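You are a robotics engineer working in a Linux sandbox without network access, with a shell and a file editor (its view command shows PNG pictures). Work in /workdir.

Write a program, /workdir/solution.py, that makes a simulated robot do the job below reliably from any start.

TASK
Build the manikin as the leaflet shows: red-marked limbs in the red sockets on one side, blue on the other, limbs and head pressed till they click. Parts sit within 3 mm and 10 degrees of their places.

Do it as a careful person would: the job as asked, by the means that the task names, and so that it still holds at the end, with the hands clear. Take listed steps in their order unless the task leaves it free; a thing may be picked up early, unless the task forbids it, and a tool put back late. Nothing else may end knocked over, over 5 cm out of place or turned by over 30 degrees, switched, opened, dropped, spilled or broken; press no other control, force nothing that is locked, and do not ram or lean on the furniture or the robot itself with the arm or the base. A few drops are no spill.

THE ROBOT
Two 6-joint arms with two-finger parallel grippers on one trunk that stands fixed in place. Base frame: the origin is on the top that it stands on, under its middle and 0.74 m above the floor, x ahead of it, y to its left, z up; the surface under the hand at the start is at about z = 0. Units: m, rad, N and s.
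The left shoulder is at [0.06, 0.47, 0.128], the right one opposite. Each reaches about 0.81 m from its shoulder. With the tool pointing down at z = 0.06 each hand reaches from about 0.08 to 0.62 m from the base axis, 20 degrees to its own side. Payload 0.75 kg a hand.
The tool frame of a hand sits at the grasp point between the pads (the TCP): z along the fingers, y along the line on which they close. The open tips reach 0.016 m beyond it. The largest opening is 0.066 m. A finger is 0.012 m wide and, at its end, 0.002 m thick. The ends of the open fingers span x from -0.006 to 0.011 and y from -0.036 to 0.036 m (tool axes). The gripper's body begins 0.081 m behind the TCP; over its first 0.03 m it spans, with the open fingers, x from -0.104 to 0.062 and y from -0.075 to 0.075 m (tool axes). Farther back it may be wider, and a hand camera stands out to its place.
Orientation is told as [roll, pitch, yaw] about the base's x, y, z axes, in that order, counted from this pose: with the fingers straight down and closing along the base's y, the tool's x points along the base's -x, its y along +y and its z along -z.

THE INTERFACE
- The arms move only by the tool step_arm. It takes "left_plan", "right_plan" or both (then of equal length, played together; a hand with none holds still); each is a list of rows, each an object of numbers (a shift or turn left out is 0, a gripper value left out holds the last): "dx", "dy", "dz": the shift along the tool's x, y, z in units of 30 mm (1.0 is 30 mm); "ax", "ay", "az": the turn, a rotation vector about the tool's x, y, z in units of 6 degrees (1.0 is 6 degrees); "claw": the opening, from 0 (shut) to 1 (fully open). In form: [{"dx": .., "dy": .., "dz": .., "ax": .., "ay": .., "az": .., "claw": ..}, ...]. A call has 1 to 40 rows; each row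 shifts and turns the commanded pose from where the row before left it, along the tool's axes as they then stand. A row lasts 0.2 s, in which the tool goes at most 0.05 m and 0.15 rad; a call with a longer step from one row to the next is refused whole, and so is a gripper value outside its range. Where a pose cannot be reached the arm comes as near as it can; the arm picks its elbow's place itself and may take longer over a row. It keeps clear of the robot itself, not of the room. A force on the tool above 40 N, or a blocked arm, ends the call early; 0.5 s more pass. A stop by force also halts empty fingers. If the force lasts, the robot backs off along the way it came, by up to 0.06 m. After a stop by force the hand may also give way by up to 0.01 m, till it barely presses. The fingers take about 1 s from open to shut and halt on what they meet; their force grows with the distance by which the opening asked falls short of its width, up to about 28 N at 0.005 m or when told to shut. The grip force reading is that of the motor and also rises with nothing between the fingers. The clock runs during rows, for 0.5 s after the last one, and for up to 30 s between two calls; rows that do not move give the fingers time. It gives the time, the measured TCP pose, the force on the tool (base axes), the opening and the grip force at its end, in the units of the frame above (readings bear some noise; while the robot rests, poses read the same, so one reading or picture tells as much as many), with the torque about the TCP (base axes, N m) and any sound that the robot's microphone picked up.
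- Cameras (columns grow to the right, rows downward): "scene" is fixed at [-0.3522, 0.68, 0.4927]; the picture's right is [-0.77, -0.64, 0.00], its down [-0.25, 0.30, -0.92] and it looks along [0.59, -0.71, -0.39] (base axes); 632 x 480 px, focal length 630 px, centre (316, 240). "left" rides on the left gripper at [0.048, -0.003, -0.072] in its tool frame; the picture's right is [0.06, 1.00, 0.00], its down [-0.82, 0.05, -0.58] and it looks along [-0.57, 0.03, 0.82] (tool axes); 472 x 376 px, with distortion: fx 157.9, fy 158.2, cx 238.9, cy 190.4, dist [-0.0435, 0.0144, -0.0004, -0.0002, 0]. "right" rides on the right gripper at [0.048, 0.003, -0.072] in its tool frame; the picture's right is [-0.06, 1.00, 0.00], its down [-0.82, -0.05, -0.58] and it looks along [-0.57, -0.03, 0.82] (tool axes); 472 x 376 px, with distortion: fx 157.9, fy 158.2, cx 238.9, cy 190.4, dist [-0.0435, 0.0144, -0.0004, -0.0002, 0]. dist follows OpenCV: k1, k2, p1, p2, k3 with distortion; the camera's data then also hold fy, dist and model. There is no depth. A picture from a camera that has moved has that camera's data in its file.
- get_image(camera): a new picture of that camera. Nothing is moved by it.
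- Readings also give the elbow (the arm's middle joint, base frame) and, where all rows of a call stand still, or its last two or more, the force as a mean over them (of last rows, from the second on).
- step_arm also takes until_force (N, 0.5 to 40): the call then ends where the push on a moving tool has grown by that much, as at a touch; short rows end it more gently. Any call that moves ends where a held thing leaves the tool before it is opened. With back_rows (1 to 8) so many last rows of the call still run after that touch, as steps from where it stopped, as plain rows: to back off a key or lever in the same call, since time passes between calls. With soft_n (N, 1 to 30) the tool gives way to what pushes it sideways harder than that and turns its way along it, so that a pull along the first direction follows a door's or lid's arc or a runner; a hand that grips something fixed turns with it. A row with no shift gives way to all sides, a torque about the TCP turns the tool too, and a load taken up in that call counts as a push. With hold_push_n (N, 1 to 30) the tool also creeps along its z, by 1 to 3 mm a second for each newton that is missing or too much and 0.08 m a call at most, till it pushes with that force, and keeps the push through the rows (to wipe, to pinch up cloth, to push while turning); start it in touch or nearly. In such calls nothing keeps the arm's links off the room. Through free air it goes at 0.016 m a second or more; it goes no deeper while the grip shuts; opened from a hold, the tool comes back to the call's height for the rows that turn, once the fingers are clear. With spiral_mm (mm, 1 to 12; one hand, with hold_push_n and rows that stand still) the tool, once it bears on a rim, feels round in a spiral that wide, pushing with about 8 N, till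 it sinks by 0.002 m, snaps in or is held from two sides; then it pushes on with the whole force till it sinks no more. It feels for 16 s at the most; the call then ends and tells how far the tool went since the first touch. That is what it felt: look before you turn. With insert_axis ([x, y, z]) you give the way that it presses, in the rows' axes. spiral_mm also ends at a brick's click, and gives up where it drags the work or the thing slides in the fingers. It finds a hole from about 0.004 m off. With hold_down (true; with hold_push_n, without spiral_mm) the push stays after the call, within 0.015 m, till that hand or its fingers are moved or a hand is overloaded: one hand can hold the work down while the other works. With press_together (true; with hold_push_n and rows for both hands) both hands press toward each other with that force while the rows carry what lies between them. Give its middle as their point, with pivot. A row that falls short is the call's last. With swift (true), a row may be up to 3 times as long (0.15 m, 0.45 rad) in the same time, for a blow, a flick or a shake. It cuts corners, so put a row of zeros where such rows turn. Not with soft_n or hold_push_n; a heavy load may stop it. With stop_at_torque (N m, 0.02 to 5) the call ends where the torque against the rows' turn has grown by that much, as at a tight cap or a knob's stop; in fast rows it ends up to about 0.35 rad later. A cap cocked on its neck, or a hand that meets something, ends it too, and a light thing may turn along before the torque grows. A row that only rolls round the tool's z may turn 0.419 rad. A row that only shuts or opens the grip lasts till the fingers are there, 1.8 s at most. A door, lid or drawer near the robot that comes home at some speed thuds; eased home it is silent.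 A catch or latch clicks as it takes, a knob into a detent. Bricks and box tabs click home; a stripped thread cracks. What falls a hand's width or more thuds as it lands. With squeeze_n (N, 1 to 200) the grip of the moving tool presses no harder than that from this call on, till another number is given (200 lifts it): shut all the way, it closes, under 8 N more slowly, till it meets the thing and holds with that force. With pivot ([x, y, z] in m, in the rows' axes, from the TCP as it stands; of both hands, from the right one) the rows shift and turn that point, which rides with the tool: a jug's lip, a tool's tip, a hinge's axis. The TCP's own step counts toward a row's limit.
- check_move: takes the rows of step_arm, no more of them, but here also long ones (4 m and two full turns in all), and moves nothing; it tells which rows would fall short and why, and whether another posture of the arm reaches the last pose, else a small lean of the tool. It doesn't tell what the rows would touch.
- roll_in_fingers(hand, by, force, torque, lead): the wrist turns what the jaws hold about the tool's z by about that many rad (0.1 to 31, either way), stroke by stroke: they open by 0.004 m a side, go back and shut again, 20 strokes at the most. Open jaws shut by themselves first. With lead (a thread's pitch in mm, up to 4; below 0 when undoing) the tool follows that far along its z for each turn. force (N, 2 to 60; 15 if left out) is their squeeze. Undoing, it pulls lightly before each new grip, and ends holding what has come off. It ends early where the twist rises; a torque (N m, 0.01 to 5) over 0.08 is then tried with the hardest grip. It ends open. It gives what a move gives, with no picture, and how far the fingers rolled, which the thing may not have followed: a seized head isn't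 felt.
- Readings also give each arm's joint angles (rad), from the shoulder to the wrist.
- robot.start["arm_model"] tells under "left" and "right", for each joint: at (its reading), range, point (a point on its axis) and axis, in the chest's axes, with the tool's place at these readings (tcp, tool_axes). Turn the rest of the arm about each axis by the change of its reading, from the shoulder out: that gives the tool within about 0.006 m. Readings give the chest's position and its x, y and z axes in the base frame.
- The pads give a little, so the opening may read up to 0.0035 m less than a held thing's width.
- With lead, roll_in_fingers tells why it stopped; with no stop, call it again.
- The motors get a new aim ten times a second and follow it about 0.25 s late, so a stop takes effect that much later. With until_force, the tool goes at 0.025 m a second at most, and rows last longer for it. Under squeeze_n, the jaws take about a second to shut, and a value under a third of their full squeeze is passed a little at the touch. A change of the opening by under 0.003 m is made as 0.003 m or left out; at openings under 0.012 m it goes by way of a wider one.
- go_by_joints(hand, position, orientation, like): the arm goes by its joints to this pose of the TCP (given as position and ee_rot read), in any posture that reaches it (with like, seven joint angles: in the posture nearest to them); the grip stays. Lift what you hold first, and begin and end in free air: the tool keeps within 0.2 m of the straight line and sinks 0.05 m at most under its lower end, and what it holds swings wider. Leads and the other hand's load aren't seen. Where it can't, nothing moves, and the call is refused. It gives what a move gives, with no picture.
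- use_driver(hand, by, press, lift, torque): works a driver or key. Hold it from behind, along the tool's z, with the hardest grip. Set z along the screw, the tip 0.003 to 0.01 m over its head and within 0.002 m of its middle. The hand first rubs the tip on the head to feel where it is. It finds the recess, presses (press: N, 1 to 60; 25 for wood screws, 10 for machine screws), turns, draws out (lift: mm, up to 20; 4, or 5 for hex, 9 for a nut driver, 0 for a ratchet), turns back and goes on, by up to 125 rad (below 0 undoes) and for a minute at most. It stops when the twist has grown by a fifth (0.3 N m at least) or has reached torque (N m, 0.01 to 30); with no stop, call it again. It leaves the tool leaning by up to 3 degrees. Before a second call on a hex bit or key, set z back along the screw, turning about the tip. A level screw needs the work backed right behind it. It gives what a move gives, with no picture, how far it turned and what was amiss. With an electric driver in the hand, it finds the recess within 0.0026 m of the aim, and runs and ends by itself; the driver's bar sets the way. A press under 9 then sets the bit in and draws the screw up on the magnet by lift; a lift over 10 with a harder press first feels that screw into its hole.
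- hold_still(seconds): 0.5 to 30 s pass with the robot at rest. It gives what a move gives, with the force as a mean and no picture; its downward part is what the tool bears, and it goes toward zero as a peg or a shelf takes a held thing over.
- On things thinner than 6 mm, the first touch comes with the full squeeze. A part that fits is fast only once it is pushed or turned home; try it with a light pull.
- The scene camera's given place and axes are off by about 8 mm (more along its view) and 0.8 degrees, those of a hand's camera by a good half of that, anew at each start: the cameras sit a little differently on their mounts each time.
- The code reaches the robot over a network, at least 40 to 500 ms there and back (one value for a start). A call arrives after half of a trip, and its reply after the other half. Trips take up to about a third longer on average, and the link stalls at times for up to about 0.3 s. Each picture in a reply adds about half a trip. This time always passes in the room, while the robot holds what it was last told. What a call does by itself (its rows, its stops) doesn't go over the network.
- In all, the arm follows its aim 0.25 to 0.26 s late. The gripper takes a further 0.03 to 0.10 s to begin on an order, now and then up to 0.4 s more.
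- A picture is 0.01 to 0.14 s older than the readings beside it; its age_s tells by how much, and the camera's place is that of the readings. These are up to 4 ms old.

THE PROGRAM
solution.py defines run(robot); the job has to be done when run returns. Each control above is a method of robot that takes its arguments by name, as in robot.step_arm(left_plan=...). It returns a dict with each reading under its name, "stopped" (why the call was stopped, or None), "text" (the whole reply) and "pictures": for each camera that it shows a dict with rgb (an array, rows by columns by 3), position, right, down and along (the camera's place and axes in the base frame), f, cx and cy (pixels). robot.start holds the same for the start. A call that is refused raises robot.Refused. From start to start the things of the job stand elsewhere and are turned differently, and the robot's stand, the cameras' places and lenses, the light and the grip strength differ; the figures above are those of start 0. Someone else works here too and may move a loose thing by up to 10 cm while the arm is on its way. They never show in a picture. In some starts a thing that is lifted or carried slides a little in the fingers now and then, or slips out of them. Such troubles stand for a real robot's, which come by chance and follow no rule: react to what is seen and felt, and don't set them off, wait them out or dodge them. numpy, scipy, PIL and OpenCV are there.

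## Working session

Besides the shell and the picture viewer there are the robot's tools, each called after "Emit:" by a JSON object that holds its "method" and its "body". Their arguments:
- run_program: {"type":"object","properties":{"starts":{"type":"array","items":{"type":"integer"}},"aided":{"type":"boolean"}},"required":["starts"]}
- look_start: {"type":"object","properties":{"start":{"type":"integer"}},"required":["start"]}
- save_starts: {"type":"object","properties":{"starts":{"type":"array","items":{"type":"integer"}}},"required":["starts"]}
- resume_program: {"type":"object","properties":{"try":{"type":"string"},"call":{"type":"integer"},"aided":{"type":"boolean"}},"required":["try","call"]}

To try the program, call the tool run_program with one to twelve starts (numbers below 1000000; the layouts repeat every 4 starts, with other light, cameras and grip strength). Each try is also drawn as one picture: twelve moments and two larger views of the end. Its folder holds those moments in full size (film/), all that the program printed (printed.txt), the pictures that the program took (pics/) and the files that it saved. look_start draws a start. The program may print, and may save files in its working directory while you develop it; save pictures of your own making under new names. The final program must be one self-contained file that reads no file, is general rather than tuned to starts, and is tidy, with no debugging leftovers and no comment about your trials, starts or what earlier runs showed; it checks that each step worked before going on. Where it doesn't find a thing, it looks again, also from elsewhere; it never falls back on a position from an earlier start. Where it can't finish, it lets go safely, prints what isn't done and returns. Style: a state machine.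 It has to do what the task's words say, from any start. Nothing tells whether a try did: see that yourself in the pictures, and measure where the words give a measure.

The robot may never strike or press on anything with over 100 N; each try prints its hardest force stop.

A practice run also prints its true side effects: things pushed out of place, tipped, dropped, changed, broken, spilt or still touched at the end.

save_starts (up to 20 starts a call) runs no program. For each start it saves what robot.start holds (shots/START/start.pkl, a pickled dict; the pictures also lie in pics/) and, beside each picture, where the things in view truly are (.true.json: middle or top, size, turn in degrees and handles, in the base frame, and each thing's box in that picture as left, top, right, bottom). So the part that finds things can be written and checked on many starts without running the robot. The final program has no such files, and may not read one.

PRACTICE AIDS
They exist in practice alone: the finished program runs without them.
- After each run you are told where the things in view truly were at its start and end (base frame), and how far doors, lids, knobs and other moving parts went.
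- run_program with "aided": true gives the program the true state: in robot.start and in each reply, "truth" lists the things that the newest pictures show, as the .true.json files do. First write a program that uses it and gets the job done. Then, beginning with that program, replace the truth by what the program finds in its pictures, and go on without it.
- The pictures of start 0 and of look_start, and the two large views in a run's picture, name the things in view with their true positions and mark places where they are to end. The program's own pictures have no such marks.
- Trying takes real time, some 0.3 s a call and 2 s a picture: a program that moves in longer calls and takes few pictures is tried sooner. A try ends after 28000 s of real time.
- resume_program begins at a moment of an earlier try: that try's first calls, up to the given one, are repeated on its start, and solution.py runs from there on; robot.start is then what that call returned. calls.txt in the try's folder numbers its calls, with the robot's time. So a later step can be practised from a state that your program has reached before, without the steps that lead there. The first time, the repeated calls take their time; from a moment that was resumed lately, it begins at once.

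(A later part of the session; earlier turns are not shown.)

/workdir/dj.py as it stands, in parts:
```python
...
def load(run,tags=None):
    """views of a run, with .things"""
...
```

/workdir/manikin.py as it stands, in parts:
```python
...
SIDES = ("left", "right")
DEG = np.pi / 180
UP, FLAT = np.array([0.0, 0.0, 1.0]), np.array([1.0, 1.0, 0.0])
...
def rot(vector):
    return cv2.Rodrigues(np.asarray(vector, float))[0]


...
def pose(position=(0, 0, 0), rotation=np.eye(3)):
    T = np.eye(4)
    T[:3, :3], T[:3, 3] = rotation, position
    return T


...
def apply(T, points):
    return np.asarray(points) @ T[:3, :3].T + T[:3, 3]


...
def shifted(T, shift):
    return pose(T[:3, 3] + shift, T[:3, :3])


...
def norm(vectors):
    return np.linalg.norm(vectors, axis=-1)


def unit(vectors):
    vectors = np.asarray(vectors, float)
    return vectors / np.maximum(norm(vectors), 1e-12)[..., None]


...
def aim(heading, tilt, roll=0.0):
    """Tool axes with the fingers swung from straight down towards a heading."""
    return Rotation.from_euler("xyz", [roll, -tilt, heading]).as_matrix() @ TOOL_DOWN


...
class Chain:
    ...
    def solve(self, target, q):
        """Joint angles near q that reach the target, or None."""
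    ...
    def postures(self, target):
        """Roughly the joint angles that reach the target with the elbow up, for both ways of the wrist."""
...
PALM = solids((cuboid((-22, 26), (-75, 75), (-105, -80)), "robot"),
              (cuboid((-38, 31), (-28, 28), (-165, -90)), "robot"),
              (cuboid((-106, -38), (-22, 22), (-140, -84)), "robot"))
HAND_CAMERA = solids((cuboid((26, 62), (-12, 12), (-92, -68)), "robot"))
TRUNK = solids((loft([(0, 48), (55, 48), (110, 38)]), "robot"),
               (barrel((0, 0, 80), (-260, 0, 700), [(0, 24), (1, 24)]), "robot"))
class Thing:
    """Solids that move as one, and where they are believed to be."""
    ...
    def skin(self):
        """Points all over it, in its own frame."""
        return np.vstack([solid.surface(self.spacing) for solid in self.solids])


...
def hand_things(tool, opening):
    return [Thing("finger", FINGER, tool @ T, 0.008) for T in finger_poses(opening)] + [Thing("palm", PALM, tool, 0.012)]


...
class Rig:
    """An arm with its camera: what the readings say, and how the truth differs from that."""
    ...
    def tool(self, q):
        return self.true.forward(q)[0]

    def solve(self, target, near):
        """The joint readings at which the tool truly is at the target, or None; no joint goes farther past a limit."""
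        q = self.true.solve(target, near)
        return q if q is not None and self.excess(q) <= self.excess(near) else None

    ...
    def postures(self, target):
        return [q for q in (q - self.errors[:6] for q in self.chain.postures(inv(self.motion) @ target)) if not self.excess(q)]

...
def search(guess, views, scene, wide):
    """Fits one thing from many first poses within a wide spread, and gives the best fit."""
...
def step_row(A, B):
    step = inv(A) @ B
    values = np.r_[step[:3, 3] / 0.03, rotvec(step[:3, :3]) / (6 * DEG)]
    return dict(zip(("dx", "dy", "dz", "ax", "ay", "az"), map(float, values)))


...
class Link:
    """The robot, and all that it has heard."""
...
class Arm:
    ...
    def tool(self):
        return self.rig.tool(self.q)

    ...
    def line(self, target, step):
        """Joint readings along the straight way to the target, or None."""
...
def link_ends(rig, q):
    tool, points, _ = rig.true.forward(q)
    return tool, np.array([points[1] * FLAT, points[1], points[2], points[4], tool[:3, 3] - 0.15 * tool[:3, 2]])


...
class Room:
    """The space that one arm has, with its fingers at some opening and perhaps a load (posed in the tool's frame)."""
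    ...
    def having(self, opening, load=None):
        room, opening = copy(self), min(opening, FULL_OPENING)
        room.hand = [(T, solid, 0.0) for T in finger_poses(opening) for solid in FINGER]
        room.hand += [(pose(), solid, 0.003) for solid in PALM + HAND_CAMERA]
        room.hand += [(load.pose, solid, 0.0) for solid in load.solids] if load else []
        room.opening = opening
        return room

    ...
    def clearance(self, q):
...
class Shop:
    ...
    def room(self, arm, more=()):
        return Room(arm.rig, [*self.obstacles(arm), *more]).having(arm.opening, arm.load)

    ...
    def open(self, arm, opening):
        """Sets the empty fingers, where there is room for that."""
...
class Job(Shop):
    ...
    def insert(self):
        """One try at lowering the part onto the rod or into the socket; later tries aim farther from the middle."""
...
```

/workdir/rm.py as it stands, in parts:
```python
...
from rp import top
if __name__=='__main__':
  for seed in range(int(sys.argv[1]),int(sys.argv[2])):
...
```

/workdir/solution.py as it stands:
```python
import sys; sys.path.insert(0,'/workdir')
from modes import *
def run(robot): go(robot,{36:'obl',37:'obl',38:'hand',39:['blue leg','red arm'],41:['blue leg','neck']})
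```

View /workdir/v/m.png

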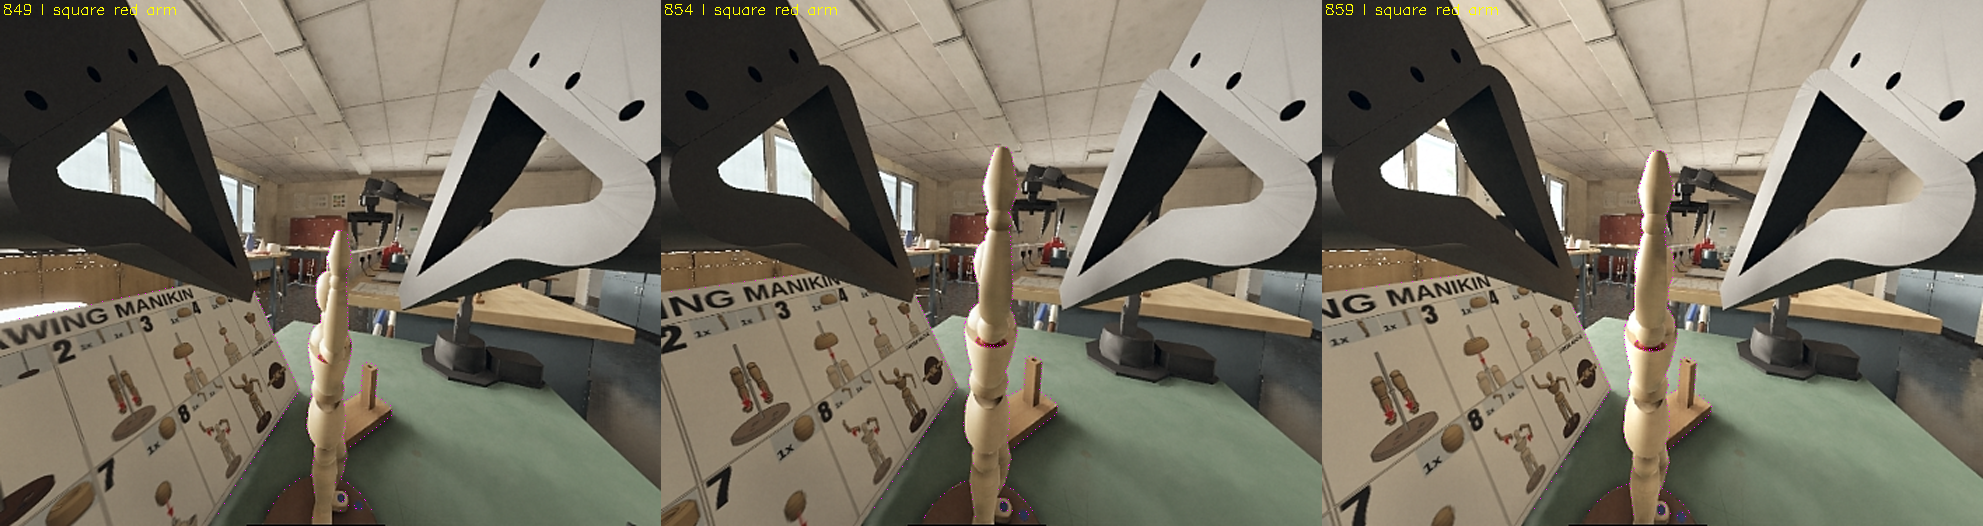

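```bash
cd /workdir && grep "fit red arm" runs/029_start37/out.txt | tail -3 | cut -c1-130; sed -n '/^#[0-9]* seek chest/,/^#[0-9]* align chest/p' runs/029_start43/out.txt | grep -v "found\|settle\|fallen" | cut -c1-170 | sed -n 1,50p; echo; sed -n '/^#9[0-3][0-9] reach red arm/,/TROUBLE/p' runs/029_start38/out.txt | cut -c1-150 | tail -12
```

```text
   fit red arm 818,819 0.32/172 [0.  0.4 1.4 -2.4 -0.9 -1.1] vs truth [-3.2 1.1 0.6] yaw 1 tilt 1.8/2
   fit red arm 827 0.25/122 [-0.4 -0.5 0.3 0.7 0.4 0. ] vs truth [-3.2 0.  1.3] yaw 1 tilt 1.1/2
   fit red arm 837,838 0.26/120 [-0.2 -0. -1.9 0.6 2.6 1.2] vs truth [-2.  0.3 1.2] yaw 1 tilt 2.5/1
#430 seek chest t828 real907 w65.8 
#430 choose chest t828 real907 w65.8 
#430 reach chest t828 real915 w65.8 left spare [-4. 0. 44.] h180 t0 m10.0 q[0.7 -0.5 2.5 0.1 1.1 2.4]
    move #438 l [0.  1.1 -1.7 0.2 0.1 0.1] F [0.2 1.9 2.2] w52.8 
   fit chest 439 0.36/189 [-0.1 0.5 -0.2 0.4 0.4 -0.4] vs truth [-2. -0.9 0.2] yaw -0 tilt 0.6/0
    move #440 l [0.3 -0.5 1.1 -0.1 -0.1 0.1] F [1.1 0.6 2.8] w52.8 
   fit chest 439,441 0.38/440 [-0.2 0.2 -0.2 0.3 0.3 -0.1] vs truth [-2. -0.9 -0. ] yaw -0 tilt 1.0/0
#441 take chest t866 real940 w52.8 
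      #442 t869 l {'squeeze_n': 200} F [0.6, 0.6, 4.8] w 0.0412
    move #443 l [0.4 -0.6 1.4 0.1 -0. -0.1] F [-0.3 0.2 -7.2] w41.2 
      #444 t873 l {'squeeze_n': 200} F [0.1, -0.5, -4.8] w 0.0412
      #445 t876 l  F [-1.1, 1.2, -1.0] w 0.0 stopped in row 7 (left hand): the held thing left the tool*
TROUBLE #445 take chest the chest has slipped out of the fingers
  truth {'name': 'manikin chest', 'centre': [0.224, 0.343, 0.019], 'size': [0.086, 0.043, 0.058], 'yaw': -80.0, 'tilt': 80, 'foot_top_z': [-0.012, 0.051]}
Trouble: the chest has slipped out of the fingers
#448 survey chest t876 real949 w0.0 
#525 seek chest t1026 real1071 w66.1 
#534 choose chest t1086 real1156 w66.1 
#534 reach chest t1086 real1159 w66.1 left spare [-7.5 -4.9 29. ] h105 t90 m1.9 q[0.3 -0.7 2.8 0.5 0.8 1.7]
    move #541 l [-0.4 1.1 -0.6 0.1 -0.2 -0. ] F [0.9 2.9 1. ] w66.1 
   fit chest 542 0.41/117 [-0.2 0.5 0.4 -1.5 -0.5 -0.2] vs truth [-2.4 -1.2 2.2] yaw -1 tilt 80.3/80
      #543 t1121 l  F [-0.3, 0.4, 3.9] w 0.0661 left hand out of reach, approached as far as the arm can: row 5 (row 5: the arm would meet the robot's body; short by 0.00
    move #543 l [-3.6 6.1 14.6 0.6 0.7 0.2] F [-0.3 0.4 3.9] w66.1 FAILED
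   fit chest 542,544 0.40/262 [0.2 -0.1 -0.3 -0.1 -0.3 -0. ] vs truth [-2.2 -1.3 2. ] yaw -1 tilt 80.0/80
      #545 t1122 l  F [1.0, 2.6, 4.9] w 0.0661 left hand out of reach, approached as far as the arm can: row 1 (row 1: the arm would meet the robot's body; short by 0.003
#545 take chest t1122 real1188 w66.1 
      #546 t1124 l {'squeeze_n': 200} F [-0.6, 1.1, 1.0] w 0.0574
    move #547 l [-2.2 -0.4 -2.7 0.2 0.4 -0.5] F [1.1 1. -6.6] w57.4 
      #548 t1129 l {'squeeze_n': 200} F [1.6, 1.4, -5.1] w 0.0574
    move #549 l [0.5 0.4 -0.4 0.1 0.  0.2] F [0.7 0.8 -6.4] w57.4 
   rising chest 0.22
   fit chest 550 0.37/141 [-0.1 -0.5 -1.3 -1.6 -1.5 -0.2] vs truth [-1.1 -0.8 0.6] yaw -1 tilt 79.0/80
#550 carry chest t1131 real1200 w57.4 
#550 regrasp chest t1131 real1200 w57.4 
#550 offer chest t1131 real1202 w57.4 
      #553 t1142 l  F [1.0, -1.6, 1.3] w 0.0 heard: thud stopped in row 15 (left hand): the held thing left the tool*
TROUBLE #553 offer chest the chest has slipped out of the fingers
  truth {'name': 'manikin chest', 'centre': [0.473, 0.412, 0.019], 'size': [0.086, 0.043, 0.058], 'yaw': 79.0, 'tilt': 80, 'foot_top_z': [-0.012, 0.051]}
Trouble: the chest has slipped out of the fingers
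#556 survey chest t1142 real1220 w0.0 
#632 seek chest t1297 real1366 w65.5 
#639 choose chest t1341 real1428 w65.5 
#639 reach chest t1341 real1435 w65.5 left spare [4. -8. 29.] h45 t90 m10.0 q[0.2 0.4 1.5 -0.1 1.4 1.6]
    move #647 l [0.4 -0.2 0.2 0.2 -0.2 0.1] F [0.6 0.8 2.8] w65.5 
   fit chest 648 0.42/115 [0.1 -0.8 0.4 3.5 -1. -1.3] vs truth [-2. -2.7 3.2] yaw -1 tilt 80.8/80
    move #649 l [-0.7 1. -0.  0.1 0.2 0.1] F [1.6 0.6 2.4] w65.5 
   fit chest 648,650 0.40/271 [0.1 0.2 -0.6 -0. -0.1 -0.1] vs truth [-1.9 -2.4 2.5] yaw -1 tilt 80.9/80
#652 take chest t1382 real1472 w65.5 
      #653 t1384 l {'squeeze_n': 200} F [-0.8, 0.3, 1.0] w 0.0577
    move #654 l [0.4 -1. -3.7 -0.1 0.4 0.1] F [0.5 1. -6.5] w57.7 

   rising red holder -0.22
   fit red arm 924 0.36/200 [-0.2 1.6 -2.1 3.2 -4.2 -2.6] vs truth [-1.  1.6 0.5] yaw -2 tilt 4.2/3
   fit red holder 924 0.43/45 [-1.  2.  0.5 -0.  0.  0.5] vs truth [-2.6 2.3 0.5] yaw -1 tilt 0.0/0
#924 carry red arm t1674 real2289 w15.6 
#924 regrasp red arm t1674 real2289 w15.6 
#924 offer red arm t1674 real2289 w15.6 
    settle 0 [0.6 -0.5 1.8 -0.3 -0.1 0.2]
#930 reach red arm t1693 real2316 w0.0 right spare [-62.4 -8.8 48.5] h30 t74 m8.8 q[1.5 0.1 2.4 -0.2 -1.4 -1. ]
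    move #939 r [-0.1 0.7 -0.7 -0.1 -0.  0.3] F [0.2 -4.7 -1.5] w25.8 
   fit red arm 940 0.39/92 [2.2 -1.3 1.1 1.8 -0.4 -3.2] vs truth [1.4 -2.2 0.5] yaw -2 tilt 132.2/131
    move #941 r [-0.7 0.7 2.3 0.3 0.4 -0.4] F [1.4 0.5 4. ] w25.8 
TROUBLE #941 reach red arm the red arm does not stand as it seemed to
```

```bash
cd /workdir && export OMP_NUM_THREADS=1 && cat > sc.py <<'E'
import sys; sys.path.insert(0,'/workdir')
from manikin import *
import pickle
def go(robot):
    link=Link(robot); r=np.random.default_rng(1); out=[]
    for arm in link.arms:
        rig=arm.rig; room=Room(rig,[Thing('trunk',TRUNK,pose(),.012)]).having(.066); S=rig.chain.points[1]; n=0
        while n<350:
            a=r.uniform(-2.2,2.2)-np.sign(S[1])*.9; d=r.uniform(.17,.33)
            T=pose(np.r_[S[:2]+d*np.array([np.cos(a),np.sin(a)]),r.uniform(.02,.3)],aim(r.uniform(-np.pi,np.pi),r.uniform(0,100)*DEG)@rot(UP*r.choice([0,0,1])*r.uniform(-3,3)))
            Q=[q for q in rig.postures(T) if abs(q[4])>.4 and abs(q[3])<1.6]
            if not Q or room.clearance(Q[0])<.02: continue
            q=Q[0]; path=list(np.linspace(arm.q,q,11))
            if min(room.clearance(x) for x in path)<.01: continue
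            T=rig.tool(q); way=unit(unit((S-T[:3,3])*FLAT)+r.normal(size=3)*.25)
            for k in range(1,31):
                q=rig.solve(shifted(T,way*.005*k),q)
                if q is None or rig.tool(q)[2,3]<.015: break
                path.append(q)
            if room.clearance(path[-1])>.012: continue
            P=[rig.tool(x) for x in path]; n+=1
            try: t=robot.check_move(**{arm.side+'_plan':[step_row(a,b) for a,b in zip(P,P[1:])]})['text']
            except robot.Refused as e: t='refused %s'%e
            out.append((arm.side,path,t))
    st={k:v for k,v in robot.start.items()}
    pickle.dump((st,out),open('/workdir/sc.pkl','wb')); print(len(out))
E
printf "import sys; sys.path.insert(0,'/workdir')\nfrom sc import go\ndef run(robot): go(robot)\n" > solution.py
```

```text
(no output)
```

Emit:
{"method": "run_program", "body": {"starts": [0], "aided": true}}

```text
start 0: the program ran to its end; ended at 172 s after 700 calls; force stops 0; side effects: none; picture: runs/030_start0/film.png
truly, at the start (base frame, m): manikin stand middle [0.22, 0.08, 0.149], turned -89.0 degrees; manikin pelvis middle [0.131, -0.045, 0.016], turned -117.0 degrees; manikin waist ball middle [0.079, 0.071, 0.009], turned -81.0 degrees; manikin chest middle [0.04, 0.226, 0.029], turned -58.0 degrees; manikin neck middle [0.156, -0.145, 0.008], turned -112.0 degrees; straight manikin leg middle [0.27, 0.218, 0.084], turned -85.0 degrees; bent manikin leg middle [0.244, -0.094, 0.084], turned -91.0 degrees; raised manikin arm middle [0.261, 0.333, 0.15], turned -85.0 degrees; hanging manikin arm middle [0.235, -0.216, 0.07], turned -91.0 degrees; manikin head middle [0.047, -0.185, 0.02], turned -123.0 degrees; leaflet middle [0.485, 0.155, 0.133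], turned -88.0 degrees; limb holder middle [0.242, -0.151, 0.053], turned -91.0 degrees; limb holder middle [0.268, 0.263, 0.053], turned -85.0 degrees
truly, at the end (base frame, m): manikin stand middle [0.22, 0.08, 0.149], turned -89.0 degrees; manikin pelvis middle [0.131, -0.045, 0.016], turned -117.0 degrees; manikin waist ball middle [0.079, 0.071, 0.009], turned -81.0 degrees; manikin chest middle [0.04, 0.226, 0.029], turned -58.0 degrees; manikin neck middle [0.156, -0.145, 0.008], turned -112.0 degrees; straight manikin leg middle [0.27, 0.218, 0.084], turned -85.0 degrees; bent manikin leg middle [0.244, -0.094, 0.084], turned -91.0 degrees; raised manikin arm middle [0.261, 0.333, 0.15], turned -85.0 degrees; hanging manikin arm middle [0.235, -0.216, 0.07], turned -91.0 degrees; manikin head middle [0.047, -0.185, 0.02], turned -123.0 degrees; leaflet middle [0.485, 0.155, 0.133], turned -88.0 degrees; limb holder middle [0.242, -0.151, 0.053], turned -91.0 degrees; limb holder middle [0.268, 0.263, 0.053], turned -85.0 degrees
700
```

```bash
cd /workdir && export OMP_NUM_THREADS=1 && python - <<'E'
import pickle,re,collections
st,out=pickle.load(open('sc.pkl','rb'))
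for i in (0,1,2,3): print(len(out[i][1]),out[i][2][:500]); print('--')
print(collections.Counter(re.sub(r'[\d.]+','N',t)[:110] for _,_,t in out).most_common(6))
E
```

```text
41 left hand would fall short: row 33, 34, 35, 36, 37, 38, 39, 40 (row 33: the arm would meet the robot's body; short by 0.007 m and 0.0 rad; no clear posture reaches the last pose from here)
--
41 left hand would fall short: row 30, 31, 32, 33, 34, 35, 36, 37, 38, 39, 40 (row 30: the arm would meet the robot's body; short by 0.004 m and 0.0 rad; no clear posture reaches the last pose from here; it does with the tool turned by [0.157, 0.14, -0.157] rad about the base axes)
--
41 left hand would fall short: row 33, 34, 35, 36, 37, 38, 39, 40 (row 33: the arm would meet the robot's body; short by 0.005 m and 0.0 rad; no clear posture reaches the last pose from here)
--
41 every row is in reach
--
[('every row is in reach', 319), ("left hand would fall short: row N, N, N, N (row N: the arm would meet the robot's body; short by N m and N rad", 14), ("left hand would fall short: row N (row N: the arm would meet the robot's body; short by N m and N rad; no clea", 14), ('right hand would fall short: row N, N, N, N, N, N, N, N, N, N, N, N, N, N (row N: the arm would meet the robot', 14), ("left hand would fall short: row N, N, N, N, N, N, N, N, N (row N: the arm would meet the robot's body; short b", 13), ("left hand would fall short: row N, N, N, N, N, N, N, N (row N: the arm would meet the robot's body; short by N", 12)]
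```

```bash
cd /workdir && export OMP_NUM_THREADS=1 && cat > sd.py <<'E'
from manikin import *
import pickle,re,collections
st,out=pickle.load(open('sc.pkl','rb')); rigs={s:Rig(st,s) for s in SIDES}
B=[];OK=[]
for side,path,t in out:
    m=re.search(r'\(row (\d+): ([^;]*)',t)
    if m and 'body' in m[2] and int(m[1])>11: B.append((side,(path[int(m[1])]+path[int(m[1])-1])/2)); OK+=[(side,q) for q in path[10:int(m[1]):3]]
    elif not m: OK+=[(side,q) for q in path[:9:-3]]
def feats(side,q):
    rig=rigs[side]; T,ends=link_ends(rig,q); S=rig.chain.points[1]; F={}
    for n,t in zip(('f1','f2','palm','d405','cam'),hand_things(T,.066)[:2]+[Thing('p',PALM[:2],T,.012),Thing('p',PALM[2:],T,.012),Thing('c',HAND_CAMERA,T,.012)]):
        P=apply(t.pose,t.skin()); 
        for k,(a,b) in enumerate(((ends[0],ends[1]),(ends[1],ends[2]))):
            s=np.clip((P-a)@(b-a)/((b-a)@(b-a)),0,1); d=norm(P-a-s[:,None]*(b-a)); i=d.argmin(); F[n,k]=(d[i],P[i]-S*FLAT)
    P=np.linspace(ends[3],ends[4],5)
    for k,(a,b) in enumerate(((ends[0],ends[1]),(ends[1],ends[2]))):
        s=np.clip((P-a)@(b-a)/((b-a)@(b-a)),0,1); d=norm(P-a-s[:,None]*(b-a)); i=d.argmin(); F['wrist',k]=(d[i]-.035,P[i]-S*FLAT)
    return F
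if __name__=='__main__':
    print(len(B),len(OK)); rooms={s:Room(rigs[s],[Thing('trunk',TRUNK,pose(),.012)]).having(.066) for s in SIDES}
    C=np.array([rooms[s].clearance(q) for s,q in B])*1e3; print('my clearance at refusal',np.percentile(C,[0,10,25,50,75,90,97,100]).round())
    im=np.full((500,1500,3),255,np.uint8); cnt=collections.Counter()
    for L,col,r in ((OK,(200,200,200),1),(B,None,2)):
        for s,q in L:
            F=feats(s,q); k=min(F,key=lambda k:F[k][0]); d,P=F[k]
            c=col or {'f1':(0,0,255),'f2':(0,0,255),'palm':(255,0,0),'d405':(0,160,0),'cam':(255,0,255),'wrist':(0,0,0)}[k[0]]
            if not col: cnt[k]+=1
            if P[2]<.15: cv2.circle(im,(int(250+500*SIDES.index(s)-P[1]*1400),int(250-P[0]*1400)),r,c,-1)
            cv2.circle(im,(int(1050+np.hypot(*P[:2])*1400),int(480-P[2]*1400)),r,c,-1)
    for x in (250,750): cv2.circle(im,(x,250),105,(0,200,200),1)
    cv2.line(im,(1155,480),(1155,300),(0,200,200)); cv2.line(im,(1050,480),(1050,0),(0,0,0))
    cv2.imwrite('v/m.png',im); print(cnt)
E
python sd.py
```

```text
364 5621
my clearance at refusal [-56. -29. -18.  -8.   9.  23.  37.  40.]
Counter({('palm', 1): 92, ('palm', 0): 62, ('f2', 1): 41, ('f1', 1): 39, ('f1', 0): 33, ('cam', 0): 27, ('d405', 1): 26, ('f2', 0): 25, ('wrist', 1): 8, ('d405', 0): 5, ('cam', 1): 4, ('wrist', 0): 2})
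```

View /workdir/v/m.png

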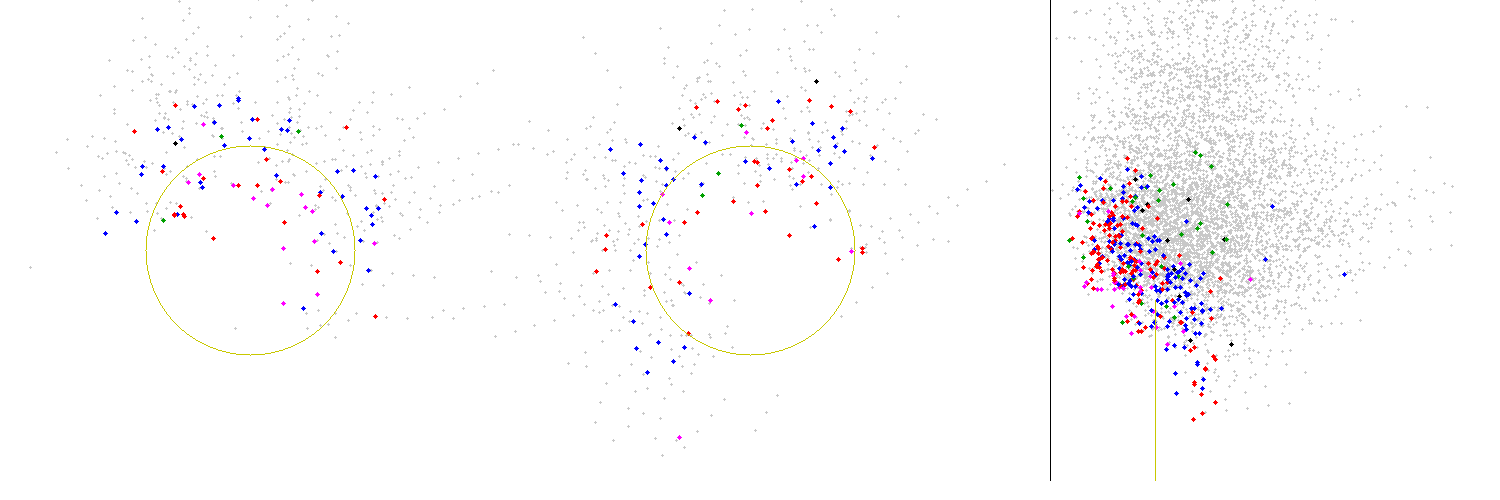

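```bash
cd /workdir && wc -l src/* && cat src/35_plan.py
```

```text
   176 src/10_geometry.py
    84 src/15_shapes.py
   138 src/17_models.py
   248 src/20_camera.py
   176 src/25_fit.py
   160 src/27_find.py
   152 src/30_arm.py
   123 src/35_plan.py
   173 src/40_grasp.py
    47 src/45_look.py
   201 src/50_shop.py
   502 src/70_job.py
  2180 total


# ---------------------------------------------------------------- keeping clear

LINK_RADII = (0.075, 0.06, 0.04, 0.04)      # pedestal, upper arm, forearm, wrist
SWEEP = np.array([0.6, 0.6, 0.5, 0.25, 0.25, 0.12])       # how far each joint swings the hand, in m a radian
WIDE = 0.04     # clearances are not told beyond this
ROOMY = 0.015   # room enough for an arm on its way
AMPLE = 0.01    # room enough for fingers that are placed with care


def link_ends(rig, q):
    tool, points, _ = rig.true.forward(q)
    return tool, np.array([points[1] * FLAT, points[1], points[2], points[4], tool[:3, 3] - 0.15 * tool[:3, 2]])


def arm_things(rig, q, opening):
    """A whole arm as things that are in the way."""
    tool, ends = link_ends(rig, q)
    links = [Solid(np.vstack([ball(a, radius), ball(b, radius)])[::5], "robot")
             for a, b, radius in zip(ends, ends[1:], LINK_RADII)]
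    return hand_things(tool, opening) + [Thing("camera", HAND_CAMERA, tool, 0.012), Thing("arm", links, pose(), 0.02)]


class Room:
    """The space that one arm has, with its fingers at some opening and perhaps a load (posed in the tool's frame)."""

    def __init__(self, rig, things):
        self.rig, self.hand, self.opening = rig, [], 0.0
        self.points = np.vstack([apply(thing.pose, thing.skin()) for thing in things])
        self.tree = cKDTree(self.points)

    def having(self, opening, load=None):
        room, opening = copy(self), min(opening, FULL_OPENING)
        room.hand = [(T, solid, 0.0) for T in finger_poses(opening) for solid in FINGER]
        room.hand += [(pose(), solid, 0.003) for solid in PALM + HAND_CAMERA]
        room.hand += [(load.pose, solid, 0.0) for solid in load.solids] if load else []
        room.opening = opening
        return room

    def hand_clearance(self, tool, extra=()):
        near = self.points[self.tree.query_ball_point(apply(tool, (0, 0, -0.04)), 0.17 + WIDE, return_sorted=False)]
        least = WIDE
        for T, solid, pad in self.hand:
            T = tool @ T
            offsets = near - apply(T, solid.middle)
            close = near[np.einsum("ij,ij->i", offsets, offsets) < (solid.radius + pad + least) ** 2]
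            height = (solid.vertices @ T[2, :3]).min() + T[2, 3] - pad
            least = min(least, 4 * height, height + 0.006)      # the table is where it is thought to be
            if len(close):
                least = min(least, solid.distance((close - T[:3, 3]) @ T[:3, :3]).min() - pad)
            for centres, radius in extra:
                local = (centres - T[:3, 3]) @ T[:3, :3]
                if solid.distance(local).min() - radius < least:
                    least = min(least, norm(solid.surface(0.012)[:, None] - local).min() - radius - pad)
        return least

    def clearance(self, q):
        tool, ends = link_ends(self.rig, q)
        balls = [np.linspace(a, b, n) for a, b, n in zip(ends, ends[1:], (3, 7, 9, 3))]
        least = min(norm(balls[3][:, None] - balls[i]).min() - LINK_RADII[i] - LINK_RADII[3] for i in (0, 1))
        least = min(least, norm((ends[3] - ends[1])[:2]) - 0.08)     # over its own shoulder the wrist is hard to steer
        for centres, radius in zip(balls[1:], LINK_RADII[1:]):
            distance = self.tree.query(centres, distance_upper_bound=radius + WIDE + 0.01)[0]
            least = min(least, distance.min() - radius - 0.008, centres[:, 2].min() - radius - 0.008)
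        if norm(tool[:3, 3]) < 0.22:        # the robot refuses to bring its fingers near its trunk, as it reckons them
            for finger in hand_things(self.rig.chain.forward(q)[0], self.opening)[:2]:
                least = min(least, 2 * (norm(apply(finger.pose, finger.skin())[:, :2]).min() - 0.064))
        return min(least, self.hand_clearance(tool, list(zip(balls[:2], LINK_RADII))))

    def porch(self, q):
        """The joint readings with the most room that a short straight way from these leads to, without getting tighter."""
        tool, here = self.rig.tool(q), self.clearance(q)
        side, back, best = tool[:3, 1], -tool[:3, 2], (here, q)
        for direction in unit([UP, back, UP + back, back * FLAT, UP + side, UP - side]) if here < ROOMY else []:
            step = q
            for distance in np.arange(0.01, 0.085, 0.01):
                step = self.rig.solve(shifted(tool, distance * direction), step)
                room = -1 if step is None else self.clearance(step)
                if room < here - 0.001:
                    break
                best = max(best, (min(room, ROOMY + 0.004) - 0.02 * distance, step), key=lambda entry: entry[0])
        return best[1]

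    def reach(self, start, goal, margin):
        """How much of the straight way between two joint readings keeps the margin, as a share."""
        length, share, good = max(np.abs(goal - start) @ SWEEP, 1e-6), 0.0, 0.0
        while True:
            q = start + share * (goal - start)
            spare = self.clearance(q) - margin(q)
            if spare < 0 or share == 1:
                return good if spare < 0 else 1.0
            good, share = share, min(1.0, share + (1.5 * spare + 0.008) / length)

    def route(self, start, goal):
        """Corners of a free way between two joint readings, or None; two random trees grow till they meet."""
        ends = [(q, self.clearance(q) - 0.001) for q in (start, goal)]

        def margin(q):
            return min(ROOMY, *(least + 0.05 * np.abs(q - end) @ SWEEP for end, least in ends))

        if self.reach(start, goal, margin) == 1:
            return [start, goal]
        random = np.random.default_rng(0)
        trees = [[[start]], [[goal]]]

        def grow(tree, towards):
            way = min(tree, key=lambda way: np.abs(way[-1] - towards) @ SWEEP)
            share = self.reach(way[-1], towards, margin)
            tree.append(way + [way[-1] + share * (towards - way[-1])])
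            return share

        for turn in range(240):
            this, that = trees[turn % 2], trees[1 - turn % 2]
            towards = start + random.random() * (goal - start) + random.normal(size=6) * (0.25 + turn / 300)
            if grow(this, np.clip(towards + (0, -0.25, -0.1, 0, 0, 0), *self.rig.limits.T)) > 0 and grow(that, this[-1][-1]) == 1:
                way, corners = trees[0][-1] + trees[1][-1][-2::-1], [start]
                while len(way) > 1:
                    far = next(i for i in range(len(way) - 1, 0, -1) if i == 1 or self.reach(way[0], way[i], margin) == 1)
                    way = way[far:]
                    corners.append(way[0])
                return corners
        return None
```

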